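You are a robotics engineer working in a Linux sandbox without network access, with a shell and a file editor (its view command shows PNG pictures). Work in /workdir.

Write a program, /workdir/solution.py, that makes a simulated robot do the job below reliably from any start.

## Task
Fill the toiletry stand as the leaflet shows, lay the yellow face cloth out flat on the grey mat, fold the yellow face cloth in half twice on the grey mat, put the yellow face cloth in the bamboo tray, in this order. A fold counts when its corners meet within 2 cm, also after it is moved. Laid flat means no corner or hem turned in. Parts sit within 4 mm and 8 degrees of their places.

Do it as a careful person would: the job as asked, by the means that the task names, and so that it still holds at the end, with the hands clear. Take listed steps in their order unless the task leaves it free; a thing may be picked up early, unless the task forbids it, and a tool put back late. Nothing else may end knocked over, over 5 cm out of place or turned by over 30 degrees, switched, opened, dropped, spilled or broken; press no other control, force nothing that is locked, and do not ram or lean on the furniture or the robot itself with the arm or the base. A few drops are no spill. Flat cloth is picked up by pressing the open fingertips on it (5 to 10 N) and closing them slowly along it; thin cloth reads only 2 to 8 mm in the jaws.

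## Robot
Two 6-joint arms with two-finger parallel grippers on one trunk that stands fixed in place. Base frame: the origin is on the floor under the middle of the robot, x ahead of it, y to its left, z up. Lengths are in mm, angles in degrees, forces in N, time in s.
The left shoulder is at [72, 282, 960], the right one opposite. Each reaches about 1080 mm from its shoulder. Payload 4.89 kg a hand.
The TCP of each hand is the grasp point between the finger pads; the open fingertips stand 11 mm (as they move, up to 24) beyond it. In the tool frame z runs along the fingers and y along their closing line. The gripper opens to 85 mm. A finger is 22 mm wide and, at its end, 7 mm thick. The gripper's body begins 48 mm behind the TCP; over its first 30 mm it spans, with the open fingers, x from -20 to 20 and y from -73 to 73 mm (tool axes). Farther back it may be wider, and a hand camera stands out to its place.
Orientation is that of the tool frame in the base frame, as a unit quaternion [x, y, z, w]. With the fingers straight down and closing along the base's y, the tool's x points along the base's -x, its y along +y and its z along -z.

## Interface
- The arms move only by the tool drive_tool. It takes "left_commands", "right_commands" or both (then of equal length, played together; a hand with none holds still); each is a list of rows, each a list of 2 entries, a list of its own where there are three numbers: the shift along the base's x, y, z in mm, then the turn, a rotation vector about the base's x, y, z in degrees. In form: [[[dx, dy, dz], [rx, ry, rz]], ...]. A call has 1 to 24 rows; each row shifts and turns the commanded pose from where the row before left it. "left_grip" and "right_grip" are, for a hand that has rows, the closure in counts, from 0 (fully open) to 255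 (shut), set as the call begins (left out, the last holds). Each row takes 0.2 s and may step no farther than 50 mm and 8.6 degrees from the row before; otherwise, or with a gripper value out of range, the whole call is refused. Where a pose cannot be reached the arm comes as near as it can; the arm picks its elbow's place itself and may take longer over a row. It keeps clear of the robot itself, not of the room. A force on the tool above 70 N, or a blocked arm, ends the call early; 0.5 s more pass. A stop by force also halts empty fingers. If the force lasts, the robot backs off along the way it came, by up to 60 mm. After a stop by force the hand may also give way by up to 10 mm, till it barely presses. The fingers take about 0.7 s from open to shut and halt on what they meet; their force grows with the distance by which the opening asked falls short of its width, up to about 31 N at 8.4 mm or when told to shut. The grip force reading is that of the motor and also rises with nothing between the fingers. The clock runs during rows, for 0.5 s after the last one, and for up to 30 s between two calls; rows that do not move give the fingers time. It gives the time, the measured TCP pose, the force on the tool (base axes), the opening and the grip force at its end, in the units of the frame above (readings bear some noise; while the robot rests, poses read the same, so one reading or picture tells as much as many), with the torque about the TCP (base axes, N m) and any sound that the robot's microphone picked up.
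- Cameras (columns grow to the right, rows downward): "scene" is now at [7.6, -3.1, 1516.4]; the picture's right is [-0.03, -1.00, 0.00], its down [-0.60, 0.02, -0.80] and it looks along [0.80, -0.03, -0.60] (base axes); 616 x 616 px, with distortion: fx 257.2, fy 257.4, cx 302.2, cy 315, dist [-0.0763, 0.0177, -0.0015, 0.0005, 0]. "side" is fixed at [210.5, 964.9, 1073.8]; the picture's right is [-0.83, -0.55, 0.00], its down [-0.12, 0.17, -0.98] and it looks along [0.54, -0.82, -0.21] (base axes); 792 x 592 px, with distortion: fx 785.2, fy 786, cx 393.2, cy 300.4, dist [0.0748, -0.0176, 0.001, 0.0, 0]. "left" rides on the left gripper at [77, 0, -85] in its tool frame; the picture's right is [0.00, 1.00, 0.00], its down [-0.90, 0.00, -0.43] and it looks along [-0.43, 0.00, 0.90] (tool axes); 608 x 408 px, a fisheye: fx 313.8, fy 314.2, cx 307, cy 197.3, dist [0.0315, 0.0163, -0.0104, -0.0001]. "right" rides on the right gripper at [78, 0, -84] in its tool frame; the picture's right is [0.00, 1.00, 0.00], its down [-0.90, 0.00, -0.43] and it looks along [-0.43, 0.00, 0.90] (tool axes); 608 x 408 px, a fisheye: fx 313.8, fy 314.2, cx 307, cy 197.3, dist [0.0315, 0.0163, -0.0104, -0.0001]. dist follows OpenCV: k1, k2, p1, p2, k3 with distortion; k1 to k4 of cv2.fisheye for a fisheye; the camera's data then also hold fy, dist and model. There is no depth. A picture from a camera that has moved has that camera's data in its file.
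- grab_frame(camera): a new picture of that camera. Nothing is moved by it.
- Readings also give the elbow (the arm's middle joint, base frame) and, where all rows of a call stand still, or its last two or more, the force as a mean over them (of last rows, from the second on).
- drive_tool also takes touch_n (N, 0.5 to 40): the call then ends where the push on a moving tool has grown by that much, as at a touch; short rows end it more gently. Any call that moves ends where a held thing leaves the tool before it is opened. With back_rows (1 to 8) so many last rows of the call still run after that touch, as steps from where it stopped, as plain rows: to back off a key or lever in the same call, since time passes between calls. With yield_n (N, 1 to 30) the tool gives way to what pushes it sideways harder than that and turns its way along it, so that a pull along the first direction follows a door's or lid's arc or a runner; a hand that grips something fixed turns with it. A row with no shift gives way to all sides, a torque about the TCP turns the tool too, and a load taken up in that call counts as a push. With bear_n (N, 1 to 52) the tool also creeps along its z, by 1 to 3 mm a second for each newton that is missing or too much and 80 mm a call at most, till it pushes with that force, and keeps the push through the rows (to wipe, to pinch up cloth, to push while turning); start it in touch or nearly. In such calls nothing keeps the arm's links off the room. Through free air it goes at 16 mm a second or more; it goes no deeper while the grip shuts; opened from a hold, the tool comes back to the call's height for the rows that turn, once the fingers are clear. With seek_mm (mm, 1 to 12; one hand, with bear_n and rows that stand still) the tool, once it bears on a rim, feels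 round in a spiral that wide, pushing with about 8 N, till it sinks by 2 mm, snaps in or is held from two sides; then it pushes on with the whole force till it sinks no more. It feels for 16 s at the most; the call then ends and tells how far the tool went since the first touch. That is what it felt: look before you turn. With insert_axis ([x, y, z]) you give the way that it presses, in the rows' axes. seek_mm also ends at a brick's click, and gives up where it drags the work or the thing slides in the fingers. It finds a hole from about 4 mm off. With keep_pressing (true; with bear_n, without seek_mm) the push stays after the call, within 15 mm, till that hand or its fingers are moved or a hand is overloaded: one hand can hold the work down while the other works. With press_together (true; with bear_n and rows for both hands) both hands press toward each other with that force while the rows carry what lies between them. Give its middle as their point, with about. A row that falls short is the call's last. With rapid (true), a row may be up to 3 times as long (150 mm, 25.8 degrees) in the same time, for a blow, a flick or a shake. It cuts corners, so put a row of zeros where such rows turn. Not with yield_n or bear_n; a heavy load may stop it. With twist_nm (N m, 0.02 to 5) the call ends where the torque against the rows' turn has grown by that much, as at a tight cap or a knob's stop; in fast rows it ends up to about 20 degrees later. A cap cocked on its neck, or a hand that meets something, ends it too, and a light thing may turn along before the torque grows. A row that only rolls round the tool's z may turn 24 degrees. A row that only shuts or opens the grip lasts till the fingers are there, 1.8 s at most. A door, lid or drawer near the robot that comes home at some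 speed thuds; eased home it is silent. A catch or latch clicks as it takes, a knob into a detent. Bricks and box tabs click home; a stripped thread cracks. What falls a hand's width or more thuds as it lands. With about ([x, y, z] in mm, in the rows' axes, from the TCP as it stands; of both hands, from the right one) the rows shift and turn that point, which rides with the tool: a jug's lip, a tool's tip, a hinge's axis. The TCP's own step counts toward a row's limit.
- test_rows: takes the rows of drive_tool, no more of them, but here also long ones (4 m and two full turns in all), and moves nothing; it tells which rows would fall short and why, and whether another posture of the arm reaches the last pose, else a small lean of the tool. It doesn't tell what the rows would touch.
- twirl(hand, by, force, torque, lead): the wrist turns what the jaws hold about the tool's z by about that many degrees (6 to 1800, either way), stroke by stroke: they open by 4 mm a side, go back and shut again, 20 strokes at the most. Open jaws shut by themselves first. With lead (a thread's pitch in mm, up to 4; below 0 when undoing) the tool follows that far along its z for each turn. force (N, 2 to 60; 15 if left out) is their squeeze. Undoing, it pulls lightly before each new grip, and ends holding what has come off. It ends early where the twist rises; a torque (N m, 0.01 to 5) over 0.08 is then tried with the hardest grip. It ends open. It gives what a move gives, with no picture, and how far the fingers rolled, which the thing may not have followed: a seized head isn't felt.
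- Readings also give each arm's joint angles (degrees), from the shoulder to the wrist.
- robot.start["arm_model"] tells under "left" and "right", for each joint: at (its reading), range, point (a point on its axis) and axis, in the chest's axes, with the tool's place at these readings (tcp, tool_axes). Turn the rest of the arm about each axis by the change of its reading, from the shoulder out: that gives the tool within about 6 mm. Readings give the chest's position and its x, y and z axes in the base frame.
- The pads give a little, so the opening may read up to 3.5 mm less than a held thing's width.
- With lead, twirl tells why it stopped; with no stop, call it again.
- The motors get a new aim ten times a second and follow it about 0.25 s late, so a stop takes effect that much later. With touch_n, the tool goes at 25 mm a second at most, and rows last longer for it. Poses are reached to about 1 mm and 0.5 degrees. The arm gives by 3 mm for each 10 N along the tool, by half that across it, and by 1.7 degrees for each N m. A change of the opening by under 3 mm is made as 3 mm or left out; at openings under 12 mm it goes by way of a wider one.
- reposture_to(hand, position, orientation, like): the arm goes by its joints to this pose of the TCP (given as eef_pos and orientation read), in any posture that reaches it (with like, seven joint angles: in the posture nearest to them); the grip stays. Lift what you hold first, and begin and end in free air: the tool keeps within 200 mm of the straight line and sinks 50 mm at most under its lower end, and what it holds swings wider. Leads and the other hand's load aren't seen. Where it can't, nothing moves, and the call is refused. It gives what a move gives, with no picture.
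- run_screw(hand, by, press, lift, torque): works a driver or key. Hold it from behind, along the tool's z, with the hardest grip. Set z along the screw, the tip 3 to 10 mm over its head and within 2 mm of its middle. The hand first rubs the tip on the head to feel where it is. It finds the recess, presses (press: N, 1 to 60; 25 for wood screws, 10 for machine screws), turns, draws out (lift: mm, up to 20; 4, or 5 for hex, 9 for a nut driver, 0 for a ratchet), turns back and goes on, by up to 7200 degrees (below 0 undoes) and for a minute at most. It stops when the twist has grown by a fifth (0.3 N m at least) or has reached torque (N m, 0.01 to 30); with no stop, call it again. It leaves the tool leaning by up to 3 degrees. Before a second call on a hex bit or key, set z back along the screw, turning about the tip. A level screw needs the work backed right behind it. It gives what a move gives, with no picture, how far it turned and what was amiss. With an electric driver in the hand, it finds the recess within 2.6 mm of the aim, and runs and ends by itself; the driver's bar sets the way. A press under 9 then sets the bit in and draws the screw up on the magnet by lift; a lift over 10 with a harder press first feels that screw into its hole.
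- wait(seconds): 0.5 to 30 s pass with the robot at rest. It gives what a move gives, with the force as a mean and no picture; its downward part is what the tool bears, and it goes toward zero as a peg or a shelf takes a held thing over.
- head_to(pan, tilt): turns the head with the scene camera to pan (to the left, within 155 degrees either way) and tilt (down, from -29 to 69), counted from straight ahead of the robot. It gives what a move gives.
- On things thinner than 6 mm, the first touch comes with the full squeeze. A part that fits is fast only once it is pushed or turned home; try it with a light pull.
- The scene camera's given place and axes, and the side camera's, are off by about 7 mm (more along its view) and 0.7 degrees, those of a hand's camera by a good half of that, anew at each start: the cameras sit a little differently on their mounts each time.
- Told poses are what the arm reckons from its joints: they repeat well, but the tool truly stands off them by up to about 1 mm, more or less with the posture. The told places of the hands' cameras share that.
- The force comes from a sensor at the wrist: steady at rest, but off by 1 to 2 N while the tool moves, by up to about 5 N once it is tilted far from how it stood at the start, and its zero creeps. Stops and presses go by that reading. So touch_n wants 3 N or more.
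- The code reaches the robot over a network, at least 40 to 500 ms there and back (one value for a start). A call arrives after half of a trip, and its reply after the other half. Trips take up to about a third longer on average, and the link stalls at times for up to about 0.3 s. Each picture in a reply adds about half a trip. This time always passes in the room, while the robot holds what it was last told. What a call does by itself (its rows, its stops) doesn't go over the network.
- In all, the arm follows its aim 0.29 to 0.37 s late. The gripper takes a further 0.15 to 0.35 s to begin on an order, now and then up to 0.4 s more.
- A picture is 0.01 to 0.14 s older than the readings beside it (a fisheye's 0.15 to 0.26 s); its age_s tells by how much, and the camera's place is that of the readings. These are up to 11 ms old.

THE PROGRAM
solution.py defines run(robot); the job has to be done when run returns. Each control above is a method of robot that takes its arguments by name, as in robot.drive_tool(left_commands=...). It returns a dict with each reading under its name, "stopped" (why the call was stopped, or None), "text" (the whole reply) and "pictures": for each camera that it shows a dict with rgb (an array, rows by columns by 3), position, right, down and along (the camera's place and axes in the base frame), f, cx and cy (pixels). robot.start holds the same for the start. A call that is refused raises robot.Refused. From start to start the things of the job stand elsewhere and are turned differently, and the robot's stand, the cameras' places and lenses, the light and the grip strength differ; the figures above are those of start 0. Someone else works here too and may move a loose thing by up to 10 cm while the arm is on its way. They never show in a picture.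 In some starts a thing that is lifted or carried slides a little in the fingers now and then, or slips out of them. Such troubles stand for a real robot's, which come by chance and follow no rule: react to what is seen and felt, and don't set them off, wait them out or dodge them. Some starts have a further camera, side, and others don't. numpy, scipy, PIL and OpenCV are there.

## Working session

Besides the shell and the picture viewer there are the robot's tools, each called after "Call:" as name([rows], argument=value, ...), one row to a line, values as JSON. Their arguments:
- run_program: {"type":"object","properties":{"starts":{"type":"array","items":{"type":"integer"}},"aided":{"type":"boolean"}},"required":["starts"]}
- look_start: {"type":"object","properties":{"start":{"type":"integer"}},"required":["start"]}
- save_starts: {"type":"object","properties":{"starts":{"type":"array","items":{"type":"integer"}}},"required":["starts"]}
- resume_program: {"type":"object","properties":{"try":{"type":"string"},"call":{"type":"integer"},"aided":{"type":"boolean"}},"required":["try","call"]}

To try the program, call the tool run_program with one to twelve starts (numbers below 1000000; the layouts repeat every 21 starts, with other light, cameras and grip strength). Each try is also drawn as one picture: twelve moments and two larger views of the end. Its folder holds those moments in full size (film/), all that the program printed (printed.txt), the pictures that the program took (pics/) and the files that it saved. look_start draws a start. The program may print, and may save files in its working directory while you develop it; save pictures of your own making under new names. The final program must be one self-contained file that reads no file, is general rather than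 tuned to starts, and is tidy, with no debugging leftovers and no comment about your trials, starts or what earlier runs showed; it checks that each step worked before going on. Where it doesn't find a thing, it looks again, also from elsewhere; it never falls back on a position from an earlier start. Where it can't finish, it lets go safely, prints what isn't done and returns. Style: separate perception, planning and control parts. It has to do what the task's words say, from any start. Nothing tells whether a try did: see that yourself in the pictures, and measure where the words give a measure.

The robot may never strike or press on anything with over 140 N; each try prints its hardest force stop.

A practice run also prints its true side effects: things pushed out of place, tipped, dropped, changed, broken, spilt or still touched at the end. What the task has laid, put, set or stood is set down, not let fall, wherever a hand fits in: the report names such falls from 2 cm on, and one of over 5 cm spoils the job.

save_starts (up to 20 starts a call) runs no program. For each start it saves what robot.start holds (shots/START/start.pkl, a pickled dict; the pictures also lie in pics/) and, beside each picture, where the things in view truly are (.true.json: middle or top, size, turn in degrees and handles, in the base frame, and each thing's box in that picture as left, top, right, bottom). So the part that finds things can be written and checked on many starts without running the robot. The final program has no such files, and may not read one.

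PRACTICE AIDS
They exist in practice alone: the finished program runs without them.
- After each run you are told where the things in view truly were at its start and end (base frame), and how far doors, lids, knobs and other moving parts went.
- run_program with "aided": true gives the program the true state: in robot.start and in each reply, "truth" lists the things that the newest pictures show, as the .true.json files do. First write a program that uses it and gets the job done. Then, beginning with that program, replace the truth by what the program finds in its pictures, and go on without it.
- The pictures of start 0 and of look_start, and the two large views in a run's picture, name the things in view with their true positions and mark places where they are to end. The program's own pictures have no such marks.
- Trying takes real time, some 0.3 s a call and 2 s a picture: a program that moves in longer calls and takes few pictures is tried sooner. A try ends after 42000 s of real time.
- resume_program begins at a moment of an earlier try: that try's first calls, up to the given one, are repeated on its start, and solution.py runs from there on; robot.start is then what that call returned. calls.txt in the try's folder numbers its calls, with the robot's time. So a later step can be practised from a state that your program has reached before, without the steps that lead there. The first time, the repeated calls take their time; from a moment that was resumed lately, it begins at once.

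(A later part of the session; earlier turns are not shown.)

```bash
cd /workdir/dev; cat src/20_view.py
```

```text
# ======================================================================================================
# Perception
# ======================================================================================================

MOUNT_SPREAD = np.array([10, 10, 10, 1, 1, 1, 0.5, 0.5])


class View:
    """A picture of a hand's fisheye camera, and what it takes to relate its pixels to the room.

    mount corrects the camera's told place and axes: three shifts and three turns in its own axes, then the
    arm's tilt about the base's x and y. white is the table's colour as this camera sees it."""

    def __init__(self, picture, hand_pose, opening, mount, white):
        self.picture, self.hand_pose, self.opening, self.white = picture, hand_pose, opening, white
        self.rgb = cv2.GaussianBlur(picture["rgb"].astype(np.float32), (0, 0), 0.7)
        self.focal = np.array([picture["f"], picture["fy"]])
        self.centre = np.array([picture["cx"], picture["cy"]])
        self._likenesses = {}
        self.remount(mount)

    def remount(self, mount):
        told = Rotation.from_matrix(np.transpose([self.picture[axis] for axis in ("right", "down", "along")]))
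        self.origin = self.picture["position"] + told.apply(mount[:3])
        turn, tilt = Rotation.from_rotvec([mount[3:6], [*mount[6:], 0]], degrees=True)
        self.axes = (tilt * told * turn).as_matrix()

    def _distortion(self, angle):
        return np.polyval([*self.picture["dist"][3::-1], 1], angle * angle)

    def project(self, points):
        local = (np.asarray(points, float) - self.origin) @ self.axes
        angle = np.minimum(np.arctan2(norm(local[..., :2], axis=-1), local[..., 2]), 1.4)
        return self.centre + self.focal * unit(local[..., :2]) * (angle * self._distortion(angle))[..., None]

    def rays(self, pixels):
        offset = (np.asarray(pixels, float) - self.centre) / self.focal
        angle = radius = norm(offset, axis=-1)
        for _ in range(6):
            angle = radius / self._distortion(angle)
        return at_height(unit(offset) * np.sin(angle)[..., None], np.cos(angle)) @ self.axes.T

    def to_plane(self, pixels, z):
        rays = self.rays(pixels)
        return self.origin[:2] + rays[..., :2] * ((z - self.origin[2]) / np.minimum(rays[..., 2], -0.05))[..., None]

    def sample(self, image, points):
        return pick(image, self.project(points))

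    def scale_at(self, point):
        """Pixels to the millimetre at a point."""
        return self.focal[0] / norm(point - self.origin)

    def shadow_of(self, solids, margin):
        """The pixels that convex solids, each given by its corners, cover."""
        mask = np.zeros(self.rgb.shape[:2], np.uint8)
        for points in solids:
            cv2.fillConvexPoly(mask, cv2.convexHull(np.round(self.project(points)).astype(np.int32)), 1)
        return cv2.dilate(mask, disc(margin)) > 0

    @cached_property
    def clear(self):
        """1 where the picture shows the room, 0 where the hand is in the way."""
        half, tip = self.opening / 2, tip_length(self.opening)
        boxes = [((-12, 12), (half, half + 8), (tip - 40, tip)),
                 ((-13, 13), (half + 3, half + 15), (tip - 58, tip - 24)),
                 ((-18, 18), (min(half, 20) + 10, half * 0.4 + 56), (-80, tip - 53)),
                 ((-20, 20), (0, 40), (-90, -56))]
        solids = [self.hand_pose.to_base(np.array(list(product(*box))) * [1, side, 1])
                  for box in boxes for side in (1, -1)]
        clear = ~self.shadow_of(solids, 5)
        clear[:2] = clear[-2:] = clear[:, :2] = clear[:, -2:] = False
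        return clear.astype(np.float32)

    @cached_property
    def lightness(self):
        return self.rgb.mean(-1)

    @cached_property
    def colour(self):
        """Each pixel's colour, in the terms of COLOURS."""
        tone = np.log((self.rgb + 6) / self.white)
        shade = np.log(self.lightness / np.percentile(self.lightness, 85) + 0.01)
        colour = np.dstack([tone[..., 0] - tone[..., 1], tone[..., 2] - tone[..., 1], shade])
        return (colour * COLOUR_WEIGHTS).astype(np.float32)

    def likeness(self, name):
        """From 0 to 1 for each pixel, and over 0.5 where this colour is nearer than any other known one."""
        if name not in self._likenesses:
            likeness = np.ones_like(self.lightness)
            for other, rival in COLOURS.items():
                if other != name and (name, other) != ("white", "mat"):
                    apart = np.subtract(COLOURS[name], rival) * COLOUR_WEIGHTS
                    toward = (apart / (apart @ apart)).astype(np.float32)
                    likeness = np.minimum(likeness, self.colour @ toward - np.float32(rival * COLOUR_WEIGHTS @ toward))
            self._likenesses[name] = np.maximum(likeness, 0)
        return self._likenesses[name]

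    @cached_property
    def yellowness(self):
        red, green, blue = np.moveaxis(self.rgb, -1, 0)
        return (np.minimum(red, green) - blue) / (np.maximum(red, green) + 10)

    def clear_of(self, bodies):
        return self.clear * ~self.shadow_of([solid for body in bodies for solid in body.solids], 3)

    def level_edges(self, image, clear, points, normals, z, reach):
        """edges_between, across edges that lie in a level plane."""
        starts, ends = (self.project(at_height(points + way * reach * normals, z)) for way in (-1, 1))
        return edges_between(image, clear, starts, ends)


class Plan:
    """A square piece of a level plane as a view shows it: an image whose columns run along x, rows along y."""

    def __init__(self, view, centre, half, z, pitch=1.0):
        self.view, self.pitch, self.corner = view, pitch, np.asarray(centre, float)[:2] - half
        run = np.arange(0, 2 * half, pitch)
        self.points = np.dstack(np.meshgrid(run, run)) + self.corner
        self.pixels = view.project(at_height(self.points, z)).astype(np.float32)

    def of(self, image):
        return cv2.remap(np.asarray(image, np.float32), self.pixels, None, cv2.INTER_LINEAR)

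    def outlines(self, mask):
        """The outlines of the mask's patches, counter-clockwise, the largest first."""
        found, _ = cv2.findContours(mask.astype(np.uint8), cv2.RETR_EXTERNAL, cv2.CHAIN_APPROX_NONE)
        found = [c if cv2.contourArea(c, True) > 0 else c[::-1] for c in found]
        return [c[:, 0] * self.pitch + self.corner for c in sorted(found, key=cv2.contourArea, reverse=True)]


def pick(image, pixels):
    return map_coordinates(image, [pixels[..., 1], pixels[..., 0]], order=1, cval=0.0, output=np.float32)


def edges_between(image, clear, starts, ends):
    """The pixel on each line from start to end where the image falls most steeply (a colour image: where it
    changes most), and the size of that step: NaN where the place is hidden."""
    run = np.linspace(0, 1, 33)
    probes = starts[:, None] + run[:, None] * (ends - starts)[:, None]
    slopes = [np.gradient(gaussian_filter1d(pick(layer, probes), 1.0, axis=1), axis=1)
              for layer in np.moveaxis(np.atleast_3d(image), -1, 0)]
    step = np.maximum(-slopes[0], 0) if len(slopes) == 1 else norm(slopes, axis=0)
    step *= np.abs(np.arange(len(run)) - step.argmax(1)[:, None]) <= 8
    weight = np.maximum(step - 0.5 * step.max(1, keepdims=True), 0) + 1e-9
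    share = weight @ run / weight.sum(1)
    size = np.where(pick(clear, probes).min(1) > 0.5, step.sum(1) * (np.abs(share - 0.5) < 0.43), np.nan)
    return starts + share[:, None] * (ends - starts), size


def hull_of(points):
    """The corners of the convex hull, and the outward normal of the side that begins at each."""
    corners = points[cv2.convexHull(points.astype(np.float32), returnPoints=False)[:, 0]]
    return corners, -left_of(unit(np.roll(corners, -1, 0) - corners))


def along_hull(points, count):
    """Evenly spaced points on the convex hull, and the outward normals there."""
    corners, normals = hull_of(points)
    sides = np.roll(corners, -1, 0) - corners
    ends = np.cumsum(norm(sides, axis=1))
    run = (np.arange(count) + 0.5) / count * ends[-1]
    side = np.searchsorted(ends, run)
    return corners[side] + sides[side] - unit(sides[side]) * (ends[side] - run)[:, None], normals[side]


def beyond_hull(points, probes):
    """How far the probes lie outside the points' convex hull; negative inside."""
    corners, normals = hull_of(points)
    return (probes @ normals.T - (corners * normals).sum(1)).max(1)


def disc(radius):
    return cv2.getStructuringElement(cv2.MORPH_ELLIPSE, (2 * radius + 1, 2 * radius + 1))


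def opened(mask, radius):
    return cv2.morphologyEx(mask.astype(np.uint8), cv2.MORPH_OPEN, disc(radius))


def area_of(outline):
    return cv2.contourArea(np.asarray(outline, np.float32))


# ------------------------------------------------------------------------------------------------------
# The mat, which also serves to calibrate the cameras
# ------------------------------------------------------------------------------------------------------

def find_mat(view):
    """The mat as the most rectangular dark grey patch of about its size, or None."""
    z = USUAL_TABLE_HEIGHT + MAT_THICKNESS
    plan = Plan(view, view.to_plane(view.centre, z), 600, z, pitch=3.0)
    lightness, usable = plan.of(view.lightness), (plan.of(view.clear) > 0.5) & (plan.of(view.yellowness) < 0.12)
    bright = np.percentile(view.lightness, 90)
    best, best_fill = None, 0.9
    for level in np.arange(0.4, 0.85, 0.05):
        for outline in plan.outlines(opened(usable & (lightness < level * bright), 2))[:5]:
            rect = enclosing_rect(outline, z)
            if 290 < rect.size.min() and rect.size.max() < 430 and area_of(outline) / rect.size.prod() > best_fill:
                best, best_fill = rect, area_of(outline) / rect.size.prod()
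    return best


def calibrate(views, mat):
    """Fit the mat and the cameras' mounts to the mat's edges, seen from many sides.
    views holds a list of views for each hand. Gives the mat and the mounts."""
    def unpack(values):
        return Rect(values[:2], values[2], values[3:5], values[5]), dict(zip(HANDS, np.split(values[6:], 2)))

    def misfit(values, seen):
        rect, mounts = unpack(values)
        errors = [mount / MOUNT_SPREAD for mount in mounts.values()]
        for hand, view, pixels in seen:
            view.remount(mounts[hand])
            errors.append(rect.outside_by(view.to_plane(pixels, rect.z)) * 300 / (view.origin[2] - rect.z))
        return np.concatenate(errors)

    values = np.concatenate([mat.centre, [mat.yaw], mat.size, [mat.z], np.zeros(2 * len(MOUNT_SPREAD))])
    for reach in (18, 8, 4, 4):
        mat, mounts = unpack(values)
        seen = []
        for hand in HANDS:
            for view in views[hand]:
                view.remount(mounts[hand])
                pixels, fall = view.level_edges(-view.lightness, view.clear, *mat.rim(30), mat.z, reach)
                seen.append((hand, view, pixels[fall > 20]))
        values = least_squares(misfit, values, args=(seen,), loss="cauchy", f_scale=reach / 8, x_scale="jac").x
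    return unpack(values)


def table_colour(views, mat):
    """The table's colour just beside the mat."""
    points, normals = mat.rim(30)
    points = at_height(points + 12 * normals, mat.z - MAT_THICKNESS)
    colours = np.concatenate([
        np.stack([view.sample(view.rgb[..., i], points) for i in range(3)], -1)[view.sample(view.clear, points) > 0.5]
        for view in views]) + 6
    return np.median(colours / colours[:, 1:2], axis=0)
```

```bash
cd /workdir/dev; cat src/22_parts.py
```

```text
# ------------------------------------------------------------------------------------------------------
# The parts, the stand and the tray
# ------------------------------------------------------------------------------------------------------

WEAKEST_EDGE, FAIR_MATCH, GOOD_MATCH = 0.05, 0.3, 0.45


def silhouette_edges(view, clear, body, reach):
    """For each solid of the body: the edges near its silhouette, as edges_between gives them."""
    silhouettes, edges = [view.project(solid) for solid in body.solids], []
    reach = reach * view.scale_at(body.middle)
    image = view.likeness(SOAP.colour) if body.part is SOAP else view.colour  # a dark gap rings the soap in its dish
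    for i, silhouette in enumerate(silhouettes):
        rim, normals = along_hull(silhouette, 32 if i else 64)
        for in_front in silhouettes[i + 1:]:
            visible = beyond_hull(in_front, rim) > reach / 2
            rim, normals = rim[visible], normals[visible]
        edges.append(edges_between(image, clear, rim - normals * reach, rim + normals * reach))
    return edges


def match(view, clear, body):
    """From 0 to 1: how well the picture agrees with the body, in its outline and in its colour."""
    scale = view.scale_at(body.middle)
    errors, steps = np.concatenate([[beyond_hull(view.project(solid), pixels), step] for solid, (pixels, step)
                                    in zip(body.solids, silhouette_edges(view, clear, body, 3.5))], axis=1)
    outline = np.sum((np.abs(errors) < max(1.3, 1.3 * scale)) & (steps > WEAKEST_EDGE))
    outline /= max(np.isfinite(steps).sum(), 0.4 * len(steps))
    coloured = (view.likeness(body.part.colour) > 0.5) & (clear > 0.5)
    inside = view.shadow_of(body.solids[:1], 0) & ~view.shadow_of(body.solids[1:], 0) & (clear > 0.5)
    around = view.shadow_of(body.solids, int(8 * scale) + 2) & ~view.shadow_of(body.solids, int(1.5 * scale) + 1)
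    filled = (coloured & inside).sum() / max(inside.sum(), 1)
    spilt = (coloured & around).sum() / max(around.sum(), 1)
    return float(outline * min(1.0, filled / 0.25) * (1 - spilt))


def fit_body(view, clear, body, shifts, turns=(), reaches=(6, 4, 2.5)):
    """Move a body till its silhouette lies on the picture's edges.
    shifts are vectors and turns are rotation vectors, each as long as that motion is likely to be."""
    shifts, turns = np.reshape(shifts, (-1, 3)), np.reshape(turns, (-1, 3))
    scale, solids = view.scale_at(body.middle), [solid - body.middle for solid in body.solids]

    def motion(values):
        turn = Rotation.from_rotvec(values[len(shifts):] @ turns, degrees=True)
        return body.middle + values[:len(shifts)] @ shifts, turn

    def moved(values):
        place, turn = motion(values)
        return replace(body, foot=place + turn.apply(body.foot - body.middle), axis=turn.apply(body.axis))

    def misfit(values, seen):
        place, turn = motion(values)
        return np.concatenate([beyond_hull(view.project(place + turn.apply(solid)), pixels) / scale
                               for solid, pixels in zip(solids, seen)] + [0.4 * values])

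    values = np.zeros(len(shifts) + len(turns))
    for reach in reaches:
        seen = [pixels[step > WEAKEST_EDGE] for pixels, step in silhouette_edges(view, clear, moved(values), reach)]
        values = least_squares(misfit, values, args=(seen,), loss="cauchy", f_scale=reach / 5, ftol=1e-3).x
    return moved(values)


def spots_of(view, part, area):
    """Pixels in the middle of patches that have the part's colour and about its size."""
    z = area.z + part.profile[-1][0] * 0.75
    plan = Plan(view, area.centre, area.size.max() / 2, z, pitch=3.0)
    patch = plan.of(view.likeness(part.colour) * view.clear > 0.5)
    score = cv2.GaussianBlur(patch, (0, 0), part.radius / 6) - cv2.GaussianBlur(patch, (0, 0), part.radius / 1.5)
    peaks = (score > 0.15) & (score == cv2.dilate(score, disc(6))) & (area.outside_by(plan.points) < 0)
    return plan.pixels[peaks][np.argsort(-score[peaks])][:6]


def upright_guesses(view, part, spot, z):
    return [standing(part, view.to_plane(spot, z + part.profile[-1][0] * share), z) for share in (0.55, 0.75, 0.95)]


def fallen_guesses(view, part, spot, z):
    if part.height < 2 * part.radius:
        return [Body(part, at_height(view.to_plane(spot, z + part.height / 2), z + part.height), -UP)]
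    middle = at_height(view.to_plane(spot, z + part.radius), z + part.radius)
    return [Body(part, middle - axis * (part.profile[-1][0] / 2 + along), axis)
            for axis in at_height(heading(np.arange(0, 360, 22.5)), 0) for along in (-9, 0, 9)]


def fit_resting(view, clear, body):
    """fit_body, by the motions that leave the body resting on a level surface."""
    return fit_body(view, clear, body, 10 * np.eye(3)[:2], 20 * UP if 45 < body.tilt < 135 else ())


def find_part(view, part, area, guesses=upright_guesses):
    """The part on the table within an area, or None, and how well it matches."""
    best, best_match = None, GOOD_MATCH
    for spot in spots_of(view, part, area):
        for guess in guesses(view, part, spot, area.z):
            body = fit_resting(view, view.clear, guess)
            quality = match(view, view.clear, body)
            if quality > best_match:
                best, best_match = body, quality
    return best, best_match


def find_again(view, body, others=()):
    """The body once more, near where it is thought to rest, or None."""
    clear = view.clear_of(others)
    found = fit_resting(view, clear, body)
    return found if match(view, clear, found) > GOOD_MATCH else None


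def find_in_hand(view, body):
    """The held body, moved up or down if it has clearly slid between the fingers, or None."""
    slides = sorted(np.arange(-6, body.part.height - body.part.tip_height, 6), key=abs)
    fits = [fit_body(view, view.clear, body.moved(-slide * UP), 8 * UP, reaches=(4, 2.5)) for slide in slides]
    matches = [match(view, view.clear, fit) - 0.05 * (norm(fit.foot - body.foot) > 4) for fit in fits]
    found = fits[int(np.argmax(matches))]
    if max(matches) < FAIR_MATCH:
        return None
    return found if norm(found.foot - body.foot) > 4 else body


def find_seated(view, part, stand, others=()):
    """The part if it sits in its place in the stand, else None."""
    clear, place = view.clear_of(others), seated(part, stand)
    found = fit_body(view, clear, place, 3 * np.eye(3)[:2], reaches=(3.5, 2.5))
    least_match, farthest = (FAIR_MATCH, 4.0) if part is SOAP else (GOOD_MATCH, 2.5)
    return found if match(view, clear, found) > least_match and norm(found.foot - place.foot) < farthest else None


def box_points(rect, height):
    """Points on the top and bottom rims of a box whose top is the rectangle."""
    rim = rect.rim(2, share=1.0)[0]
    return np.concatenate([at_height(rim, rect.z), at_height(rim, rect.z - height)])


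def fit_box(view, likeness, clear, rect, height, holes=(), focus=None, reaches=(9, 5, 3)):
    """Move a box on the table till its outline lies on the edges of its colour and its holes, given as
    (place along it, radius), lie on dark discs. What is near the focus counts most.
    Gives the box and the share of the visible edges that agree with it."""
    darkness, arc = -np.log(view.lightness + 6), np.arange(-110, 111, 7.5)
    near_rims = [heading(arc + bearing(view.origin[:2] - rect.to_base([place, 0]))) for place, _ in holes]

    def outline(box):
        return view.to_plane(view.project(box_points(box, height)), box.z)

    def misfit(values, rim, discs):
        box = replace(rect, centre=values[:2], yaw=values[2])
        errors = [beyond_hull(outline(box), rim) - values[3]]
        errors += [norm(box.to_local(disc) - [place, 0], axis=1) - radius - values[4]
                   for disc, (place, radius) in zip(discs, holes)]
        return np.concatenate(errors)

    def weighted(values, rim, discs):
        points = np.concatenate([rim, *discs])
        weight = 1 if focus is None else 0.3 + np.exp(-(norm(points - focus, axis=1) / 60) ** 2)
        drift = values - [*rect.centre, rect.yaw, 0, 0]
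        return np.concatenate([misfit(values, rim, discs) * weight, drift * [0.02, 0.02, 0.05, 1, 1]])

    values, box = np.array([*rect.centre, rect.yaw, 0, 0]), rect
    for reach in reaches:
        edges = [view.level_edges(likeness, clear, *along_hull(outline(box), 120), box.z, reach)]
        edges += [view.level_edges(darkness, clear, box.to_base([place, 0]) + radius * ring, ring, box.z, reach)
                  for (place, radius), ring in zip(holes, near_rims)]
        rim, *discs = [view.to_plane(pixels[fall > 0.15], box.z) for pixels, fall in edges]
        values = least_squares(weighted, values, args=(rim, discs), loss="cauchy", f_scale=reach / 6).x
        box = replace(rect, centre=values[:2], yaw=values[2])
    visible = sum(np.isfinite(fall).sum() for _, fall in edges)
    return box, float((np.abs(misfit(values, rim, discs)) < 1.5).sum() / max(visible, 50))


def fit_stand(view, stand, filled, bodies, focus=None):
    """The stand near where it is thought to be, and how well it fits. filled are the parts that are in it."""
    holes = [(part.hole, part.profile[0][1] + 1.2) for part in STAND_PARTS if part not in filled]
    clear = view.clear_of(list(bodies) + [seated(part, stand) for part in filled])
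    return fit_box(view, view.likeness("walnut"), clear, stand, STAND_HEIGHT, holes, focus)


def boxes_of(view, likeness, area, size, height):
    """Rough places of boxes of this size and colour, with their length along their first axis."""
    plan = Plan(view, area.centre, area.size.max() / 2, area.z + height, pitch=2.0)
    patches = cv2.morphologyEx(opened(plan.of(likeness * view.clear) > 0.5, 1), cv2.MORPH_CLOSE, disc(3))
    for outline in plan.outlines(patches)[:4]:
        rect = enclosing_rect(outline, area.z + height)
        if rect.size[1] > 1.3 * rect.size[0]:
            rect = enclosing_rect(outline, rect.z, 90)
        if np.all(np.abs(rect.size - size - 8) < 28):
            yield replace(rect, size=size)


def find_stand(view, area, filled):
    """The stand, with its first axis toward the mug's hole, or None."""
    best, best_fit = None, 0.55
    wood = np.max([view.likeness(name) for name in ["walnut"] + [part.colour for part in filled if part.cap]], axis=0)
    for rect in boxes_of(view, wood, area, STAND_SIZE, STAND_HEIGHT):
        for turn in (0, 180):
            stand, _ = fit_stand(view, replace(rect, yaw=rect.yaw + turn), filled, ())
            stand, fit = fit_stand(view, stand, filled, ())
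            fit += 0.05 * sum(find_seated(view, part, stand) is not None for part in filled)
            if fit > best_fit:
                best, best_fit = stand, fit
    return best


def find_tray(view, area):
    """The tray's rim, or None."""
    wood = np.maximum(view.likeness("bamboo"), view.likeness("walnut")) * (view.yellowness < CLOTH_YELLOWNESS)
    for rect in boxes_of(view, wood, area, TRAY_SIZE, TRAY_HEIGHT):
        tray, fit = fit_box(view, wood, view.clear, rect, TRAY_HEIGHT)
        if fit > 0.4:
            return tray
    return None
```

```bash
cd /workdir/dev; cat src/24_cloth.py src/26_judge.py src/30_plan_parts.py src/32_plan_cloth.py
```

```text
# ------------------------------------------------------------------------------------------------------
# The cloth
# ------------------------------------------------------------------------------------------------------

@dataclass(frozen=True)
class Tip:
    """A pointed place of the cloth's outline: the point, where its two edges would meet, and their directions."""
    index: int
    pos: np.ndarray
    apex: np.ndarray
    edges: np.ndarray

    @property
    def angle(self):
        return (bearing(self.edges[0]) - bearing(self.edges[1])) % 360

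    @property
    def inward(self):
        return unit(self.edges.sum(0))

    @property
    def flaw(self):
        """How unlike a true corner of the cloth it is: under 1 for most of those, over 2 for most folds."""
        return abs(self.angle - 90) / 25 + norm(self.apex - self.pos) / 6


def line_through(points):
    middle = points.mean(0)
    return middle, np.linalg.svd(points - middle, full_matrices=False)[2][0]


def crossing(line, other):
    (point, direction), (other_point, other_direction) = line, other
    return point + direction * cross(other_point - point, other_direction) / cross(direction, other_direction)


class Cloth:
    """The cloth's outline from above, counter-clockwise with a point every millimetre, and which of
    its points are true edges rather than the border of the picture or of the hand."""

    def __init__(self, outline, seen):
        self.outline, self.seen = outline, seen
        self.centre = outline.mean(0)

    @property
    def is_whole(self):
        return bool(self.seen.mean() > 0.98)

    def stretch(self, first, last):
        """The outline from one index on to another."""
        return self.outline[np.arange(first, first + (last - first) % len(self.outline) + 1) % len(self.outline)]

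    @cached_property
    def tips(self):
        before, after = (np.roll(self.outline, shift, 0) - self.outline for shift in (22, -22))
        angles = np.degrees(np.arctan2(cross(after, before), (before * after).sum(1))) % 360
        peaks = (angles < 150) & (angles == minimum_filter1d(angles, 31, mode="wrap"))
        tips = []
        for i in np.flatnonzero(peaks & minimum_filter1d(self.seen, 41, mode="wrap")):
            lines = [line_through(self.stretch(i - 39, i - 8)), line_through(self.stretch(i + 8, i + 39))]
            edges = np.array([direction * np.sign(direction @ (middle - self.outline[i])) for middle, direction in lines])
            if 20 < (bearing(edges[0]) - bearing(edges[1])) % 360 < 150:
                apex, near = crossing(*lines), self.stretch(i - 15, i + 15)
                tips.append(Tip(int(i), near[norm(near - apex, axis=1).argmin()], apex, edges))
        return tips

    def bow(self, tip, other):
        """How far the outline strays from the straight line between two tips, on its straighter way round."""
        return min(float(np.abs(cross(self.stretch(a.index, b.index) - a.pos, unit(b.pos - a.pos))).max())
                   for a, b in ((tip, other), (other, tip)))

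    @cached_property
    def corners(self):
        """The four-sided figure that fits the outline: far left, near left, near right, far right."""
        rect = enclosing_rect(self.outline, 0.0)
        corners = []
        for signs in ((1, 1), (-1, 1), (-1, -1), (1, -1)):
            local = rect.to_local(self.outline) / rect.size * signs
            halves = [(local[:, axis] > 0) & (np.abs(local[:, 1 - axis] - 0.22) < 0.17) for axis in (0, 1)]
            if min(half.sum() for half in halves) < 10:
                return rect.corners
            corners.append(crossing(*(line_through(self.outline[half]) for half in halves)))
        return np.array(corners)

    @property
    def size(self):
        """The figure's depth (from near to far) and width."""
        sides = norm(self.corners - np.roll(self.corners, -1, 0), axis=1)
        return np.array([sides[0] + sides[2], sides[1] + sides[3]]) / 2

    @property
    def bluntness(self):
        """How far the outline stays from the figure's corners, at the worst."""
        return float(norm(self.corners[:, None] - self.outline, axis=2).min(1).max())

    @property
    def waviness(self):
        """How far the outline strays from the figure's sides, at the worst."""
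        return float(np.abs(beyond_hull(self.corners, self.outline)).max())


def find_cloth(view, z):
    """The cloth, taken to lie at a height, or None."""
    plan = Plan(view, view.to_plane(view.centre, z), 480, z)
    clear = plan.of(view.clear) > 0.99
    outlines = plan.outlines(opened(clear & (plan.of(view.yellowness) > CLOTH_YELLOWNESS), 1))
    if not outlines or area_of(outlines[0]) < (CLOTH_SIDE / 4) ** 2:
        return None
    ring = gaussian_filter1d(outlines[0], 1.0, axis=0, mode="wrap")
    ring = np.vstack([ring, ring[:1]])
    run = np.concatenate([[0], np.cumsum(norm(np.diff(ring, axis=0), axis=1))])
    outline = np.stack([np.interp(np.arange(run[-1]), run, ring[:, axis]) for axis in (0, 1)], -1)
    return Cloth(outline, pick(cv2.erode(clear.astype(np.float32), disc(4), borderValue=0), outline - plan.corner) > 0.5)


def judge_flat(cloth, mat):
    """Whether the cloth lies on the mat with no corner or hem turned in."""
    return bool(cloth.is_whole and np.abs(cloth.size - CLOTH_SIDE).max() < 9 and cloth.bluntness < 7
                and cloth.waviness < 10 and mat.outside_by(cloth.corners).max() < 0)


def judge_folded(cloth, layers_deep, layers_wide):
    """Whether the outline is that of the cloth folded so often each way, with its corners together."""
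    excess = cloth.size - CLOTH_SIDE / np.array([layers_deep, layers_wide])
    return bool(cloth.is_whole and -18 < excess.min() and excess.max() < 20 and cloth.bluntness < 22
                and cloth.waviness < 18)


# ======================================================================================================
# Planning
# ======================================================================================================

def hand_spheres(pose, opening):
    """Spheres that cover the fingers, the gripper and its camera: their middles and their radii."""
    half = opening / 2
    paired = [(0, half + 3, tip_length(opening) - 10, 11), (0, half + 8, -10, 14), (0, half + 14, -35, 20),
              (0, 53, -63, 22), (0, 25, -68, 22)]
    spheres = np.array(paired + [(x, -y, z, radius) for x, y, z, radius in paired]
                       + [(0, 0, -105, 42), (0, 0, -150, 45), (83, 0, -98, 28), (-50, 0, -120, 28)])
    return pose.to_base(spheres[:, :3]), spheres[:, 3]


def clearance(pose, opening, bodies, boxes=()):
    """The narrowest gap between the hand and bodies, or boxes that are given by their tops."""
    middles, radii = hand_spheres(pose, opening)
    distances = [body.distance_to(middles) for body in bodies]
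    distances += [np.hypot(np.maximum(box.outside_by(middles), 0), np.maximum(middles[:, 2] - box.z, 0))
                  for box in boxes]
    return min([np.inf] + [float((distance - radii).min()) for distance in distances])


def walls_of(tray):
    return [Rect(tray.to_base(normal * (tray.size - TRAY_WALL) / 2), tray.yaw,
                 np.where(normal, TRAY_WALL, tray.size), tray.z) for normal in SQUARE_NORMALS]


# ------------------------------------------------------------------------------------------------------
# Taking and placing the parts
# ------------------------------------------------------------------------------------------------------

AMPLE_CLEARANCE = 14.0
CARRY_MARGIN = 24.0


@dataclass(frozen=True)
class Transfer:
    """How a part gets to its place: the hand's pose and opening as it takes it, and its yaw as it lets go."""
    grasp: Pose
    opening: float
    place_yaw: float


def grasp_pose(body, yaw, lean):
    """The pose that takes an upright part, leaning about the closing line only."""
    part = body.part
    pose = Pose(body.foot + UP * (part.tip_height + 11 * np.sin(np.radians(abs(lean)))), yaw, lean * heading(yaw))
    along, tips = pose.axes[:, 2], tip_length(2 * part.radius)
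    return pose.moved(at_height(along * min(tips, part.height / 5), 0) - along * tips)


def release_opening(part):
    return 2 * part.radius + 14


def placing_pose(pose, body, foot, yaw):
    """The pose in which a hand that holds the body has its foot at a place, after turning it about the vertical."""
    turn = heading(yaw - pose.yaw)
    turned = Pose(pose.pos, yaw, pose.lean[0] * turn + pose.lean[1] * left_of(turn))
    return turned.moved(foot - body.carried(pose, turned).foot)


def plan_transfer(hand, body, goal, others, stand):
    """The way to take a part and to set it in its place that best keeps the hand clear of all else."""
    def best(place, lean, openings, boxes):
        """(merit, pose, opening) of the best grasp of a part at a place."""
        options = []
        for turn, opening in product(range(-105, 106, 15), openings):
            pose = grasp_pose(place, bearing(outward_from(hand, place.foot)) + turn, lean)
            if wrist_span(hand, pose.up(100)) < LONGEST_SPAN - 5:
                gap = min(clearance(pose, opening, others, boxes), AMPLE_CLEARANCE)
                options.append((gap - 0.06 * abs(turn) - 0.25 * (openings[0] - opening), pose, opening))
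        return max(options, key=lambda option: option[0], default=None)

    openings = [min(FULL_OPENING, 2 * body.part.radius + spare) for spare in (26, 14)]
    transfers = []
    for lean in range(0, 41, 4):
        take, place = best(body, lean, openings, [stand]), best(goal, lean, [release_opening(body.part)], [])
        if take and place:
            transfers.append((take[0] + place[0] - 0.2 * lean, Transfer(take[1], take[2], place[1].yaw)))
    if not transfers:
        raise Trouble(f"the {body.part.name} is out of reach")
    return max(transfers, key=lambda option: option[0])[1]


def carry_height(body, goal, others, stand):
    """How high the foot has to be for the straight way to the goal."""
    way = np.linspace(body.foot[:2], goal.foot[:2], 40)
    tops = [other.top for other in others
            if norm(way - other.middle[:2], axis=1).min() < body.part.radius + other.part.radius + 21]
    return max([stand.z] + tops) + CARRY_MARGIN


def tap_offsets():
    """Where to try a part on its hole, the likeliest first."""
    rings = [radius * heading(np.arange(count) * 360 / count + turn)
             for radius, count, turn in ((1.7, 4, 0), (2.6, 4, 45), (3.6, 8, 0))]
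    return np.concatenate([[[0, 0]], *rings])


# ------------------------------------------------------------------------------------------------------
# Spreading, folding and carrying the cloth
# ------------------------------------------------------------------------------------------------------

SHUT_TIPS = 23.0
FROM_SIDE, FROM_HEM = 16.0, 20.0    # where a corner is pinched


@dataclass(frozen=True)
class Pinch:
    """Poses just over the cloth for one hand or both, how wide the fingers begin and how far they gather it."""
    poses: dict
    opening: float = 42.0
    gathered: float = 16.0


@dataclass(frozen=True)
class Surroundings:
    """The mat, and what the hands have to keep clear of."""
    mat: Rect
    bodies: list
    boxes: list

    def allows(self, hand, pose, opening):
        fingertips = pose.to_base([[0, side * opening / 2, SHUT_TIPS] for side in (1, -1)])
        on_table = self.mat.to_local(fingertips)[:, 0].min() > -self.mat.size[0] / 2 - 15
        return (on_table and yaw_is_possible(hand, pose.pos, pose.yaw) and wrist_span(hand, pose) <= LONGEST_SPAN + 1
                and clearance(pose, opening, self.bodies, self.boxes) > 0)


def tips_of(pose):
    return pose.to_base([0, 0, SHUT_TIPS])


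def tips_at(hand, xy, z, yaw, lean=(0.0, 0.0)):
    """A pose within reach that has the shut fingertips at a point."""
    tips = at_height(xy, z)
    pose = Pose(tips, yaw, lean)
    pose = within_reach(hand, pose.moved(tips - tips_of(pose)))
    return pose.moved(tips - tips_of(pose))


def level_pinch(hand, xy, z, yaw):
    """Like tips_at, with both fingertips at one height if leaning sideways gives enough reach."""
    sideways = heading(yaw) * np.sign(heading(yaw) @ outward_from(hand, xy))
    for lean in range(0, 21, 2):
        pose = tips_at(hand, xy, z, yaw, lean * sideways)
        if np.allclose(pose.lean, lean * sideways):
            return pose
    return tips_at(hand, xy, z, yaw)


def slant_of(pose):
    """By how many degrees the closing line is off the level."""
    return float(np.degrees(np.arcsin(abs(pose.axes[2, 1]))))


def yaws_closing_along(direction, liked):
    """The yaws at which the fingers close along a direction, the nearest to the liked one first."""
    return sorted(wrap(bearing(direction) - 90, 180) + np.array([-180, 0, 180]), key=lambda yaw: abs(yaw - liked))


def plan_tip_pinch(hand, tip, around, liked_yaw):
    """A pinch at a tip: across one of its hems if it looks like a true corner, else along its middle; or None."""
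    grips = [(tip.pos + FROM_HEM * tip.inward, tip.inward)]
    if tip.flaw < 1.1:
        grips = [(tip.apex + FROM_SIDE * along + FROM_HEM * across, across) for along, across in (tip.edges, tip.edges[::-1])]
    poses = [level_pinch(hand, place, around.mat.z + 11, yaw)
             for place, across in grips for yaw in yaws_closing_along(across, liked_yaw)]
    poses = [pose for pose in poses if around.allows(hand, pose, Pinch.opening)]
    if not poses:
        return None
    return Pinch({hand: min(poses, key=lambda pose: abs(pose.yaw - liked_yaw) + 15 * slant_of(pose))})


def plan_first_tip(cloth, around, failed):
    """The tip by which the right hand is to lift the cloth, and its pinch; or None."""
    def cost(tip):
        return tip.flaw + norm(tip.pos - around.mat.centre) / 150 + 2 * sum(norm(tip.pos - at) < 40 for at in failed)

    for tip in sorted(cloth.tips, key=cost):
        pinch = plan_tip_pinch("right", tip, around, 0)
        if pinch:
            return tip, pinch
    return None


def plan_unfurling(pose, tip, mat):
    """The right hand's way to let the cloth hang from one tip, and its way to lay it across the mat."""
    start, way, top = tips_of(pose)[:2], heading(-105), mat.centre + [-10, 120]
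    yaw = pose.yaw + wrap(bearing(way) - bearing(-tip.inward))
    if not yaw_is_possible("right", top, yaw):
        yaw = wrap(yaw, 180)
    hanging = [tips_at("right", start + share * (top - start), mat.z + height, pose.yaw + share * (yaw - pose.yaw))
               for share, height in ((0.05, 240), (0.3, 400), (1, 384))]
    laying = [tips_at("right", top + run * way, mat.z + height, yaw) for run, height in ((90, 254), (230, 114), (350, 54))]
    return hanging, laying


def plan_second_tip(cloth, held, around):
    """A pinch of the left hand at the side of a cloth that the right hand holds at one end, or None."""
    if not cloth.tips:
        return None
    tail = max(cloth.tips, key=lambda tip: norm(tip.pos - held))
    sides = [tip for tip in cloth.tips if tip is not tail and 0.7 < norm(tip.pos - held) / CLOTH_SIDE < 1.23]
    for tip in sorted(sides, key=lambda tip: 15 * tip.flaw - abs(cross(unit(tail.pos - held), tip.pos - held))):
        pinch = plan_tip_pinch("left", tip, around, 150 if tip.pos[0] > around.mat.centre[0] else 0)
        if pinch:
            return pinch
    return None


def plan_hem_pinch(left, right, inward, around):
    """A pinch across a hem by both hands, at the corners that end it; or None."""
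    along, poses = unit(left - right), {}
    for hand, corner in (("left", left), ("right", right)):
        place = corner - SIDE[hand] * FROM_SIDE * along + FROM_HEM * inward
        options = [level_pinch(hand, place, around.mat.z + 9, yaw) for yaw in yaws_closing_along(inward, 90)]
        poses[hand] = next((pose for pose in options if around.allows(hand, pose, Pinch.opening)), None)
    return Pinch(poses) if all(poses.values()) else None


def plan_corner_pair(cloth, around, failed):
    """A pinch at the two tips that most likely are neighbouring corners, or None."""
    options = []
    for pair in combinations(cloth.tips, 2):
        left, right = sorted(pair, key=lambda tip: -tip.pos[1])
        span, skew = norm(left.apex - right.apex), abs(bearing(left.apex - right.apex) - 90)
        inward = left_of(unit(left.apex - right.apex))
        inward *= np.sign(inward @ (left.inward + right.inward))
        cost = (left.flaw + right.flaw + abs(span - CLOTH_SIDE) / 25 + cloth.bow(left, right) / 15 + 0.5 * inward[0]
                + sum(norm(tip.pos - at) < 40 for tip in pair for at in failed))
        pinch = cost < 6 and skew < 55 and plan_hem_pinch(left.apex, right.apex, inward, around)
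        if pinch:
            options.append((cost + skew / 60 + sum(map(slant_of, pinch.poses.values())) / 15, pinch))
    return min(options, key=lambda option: option[0])[1] if options else None


def plan_stretching(poses, mat, away):
    """The ways of both hands, as far apart as they are, to let the cloth hang and to lay it on the mat:
    away from the robot, or toward it."""
    left, right = (tips_of(poses[hand])[:2] for hand in HANDS)
    span, turn, start = norm(left - right), wrap(90 - bearing(left - right)), mat.to_local((left + right) / 2)

    def way(stations):
        return {hand: [tips_at(hand, mat.to_base([x, y]) + SIDE[hand] * span / 2 * heading(90 - turn * (1 - share)),
                               mat.z + height, np.clip(poses[hand].yaw + share * turn, -135, 135))
                       for x, y, height, share in stations] for hand in HANDS}

    if away:
        hanging = [(*start, 90, 0), (*(start + [-120, 0]) / 2, 220, 0.5), (-150, 0, 310, 1), (-202, 0, 294, 1)]
        laying = [(-202, 0, 244, 1), (-132, 0, 224, 1), (48, 0, 64, 1), (98, 0, 21, 1), (113, 0, 16, 1)]
    else:
        hanging = [(*start, 94, 0), (*(start + [-60, 0]) / 2, 214, 0.5), (-80, -30, 344, 1), (105, -45, 344, 1)]
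        laying = [(95, -45, 294, 1), (5, -40, 204, 1), (-100, -15, 74, 1), (-130, 0, 28, 1)]
    return way(hanging), way(laying)


def fold_way(hand, pose, goal, z, arc):
    """A hand's way from where it pinched to a goal. The arc gives the share of the way, the fingertips' height
    over z and how far the fingers point back toward the crease."""
    start = tips_of(pose)[:2]
    return [tips_at(hand, start + share * (goal - start), z + height, pose.yaw, lean * unit(start - goal))
            for share, height, lean in arc]


def plan_first_fold(cloth, around):
    """The pinch of the far corners, and both hands' ways that lay them on the near ones; or None.
    They go a little to the right, since the second fold takes the inner layer farther than the outer one."""
    far_left, near_left, near_right, far_right = cloth.corners
    inward = unit(near_left + near_right - far_left - far_right)
    pinch = plan_hem_pinch(far_left, far_right, inward, around)
    if pinch is None:
        return None
    leftward = unit(near_left - near_right)
    goals = {"left": near_left - 37 * inward - (FROM_SIDE + 9) * leftward,
             "right": near_right - 40 * inward + (FROM_SIDE - 9) * leftward}
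    arc = ((0.05, 29, 0), (0.2, 69, 0), (0.5, 99, 10), (0.8, 76, 25), (0.95, 42, 30), (1, 12, 30))
    return pinch, {hand: fold_way(hand, pinch.poses[hand], goals[hand], around.mat.z, arc) for hand in HANDS}


def plan_second_fold(cloth, around):
    """The left hand's pinch of both layers at the left end, and its way that lays it on the right end; or None."""
    far_left, near_left, near_right, far_right = cloth.corners
    start, end = 0.65 * near_left + 0.35 * far_left, 0.65 * near_right + 0.35 * far_right
    way = unit(end - start)
    pose = tips_at("left", start + 19 * way, around.mat.z + 11, yaws_closing_along(way, 0)[0], 9 * way)
    if not around.allows("left", pose, 50):
        return None
    arc = ((0.05, 30, -6), (0.2, 70, 0), (0.5, 105, 10), (0.8, 80, 24), (0.95, 45, 30), (1, 21, 30))
    return Pinch({"left": pose}, 50), {"left": fold_way("left", pose, end - 50 * way, around.mat.z, arc)}


def plan_carry(cloth, tray, around):
    """The right hand's pinch of the four corners, its way to lift the folded cloth and its way to lay it in
    the tray; or None."""
    far_left, _, corner, _ = cloth.corners
    inward, opening, half = unit(far_left - corner), 58.0, 97.0
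    pose = tips_at("right", corner + (opening / 2 - 2) * inward, around.mat.z + 17,
                   yaws_closing_along(inward, -45)[0], 14 * inward)
    if not around.allows("right", pose, opening):
        return None
    length, start = 2 * half - 35, tips_of(pose)[:2]
    lifting = [tips_at("right", start + share * length * inward, around.mat.z + 5 + height, pose.yaw)
               for share, height in ((0.15, 0.5 * length), (0.55, 0.95 * length), (0.7, length + 50))]
    turn = wrap(tray.yaw + 45 - bearing(inward), 90)
    inward, floor = heading(bearing(inward) + turn), tray.z - TRAY_HEIGHT + TRAY_FLOOR + 5
    first, last = tray.centre + (half - 25) * inward, tray.centre - (half - 45) * inward
    laying = [tips_at("right", first + share * (last - first), floor + height, pose.yaw + turn, lean * inward)
              for share, height, lean in ((0, length + 45, 0), (0, 0.92 * length, 0), (0.25, 0.75 * length, 5),
                                          (0.6, 0.45 * length, 15), (0.9, 0.17 * length, 25), (1, 10, 25))]
    return Pinch({"right": pose}, opening, 26), {"right": lifting}, {"right": laying}
```

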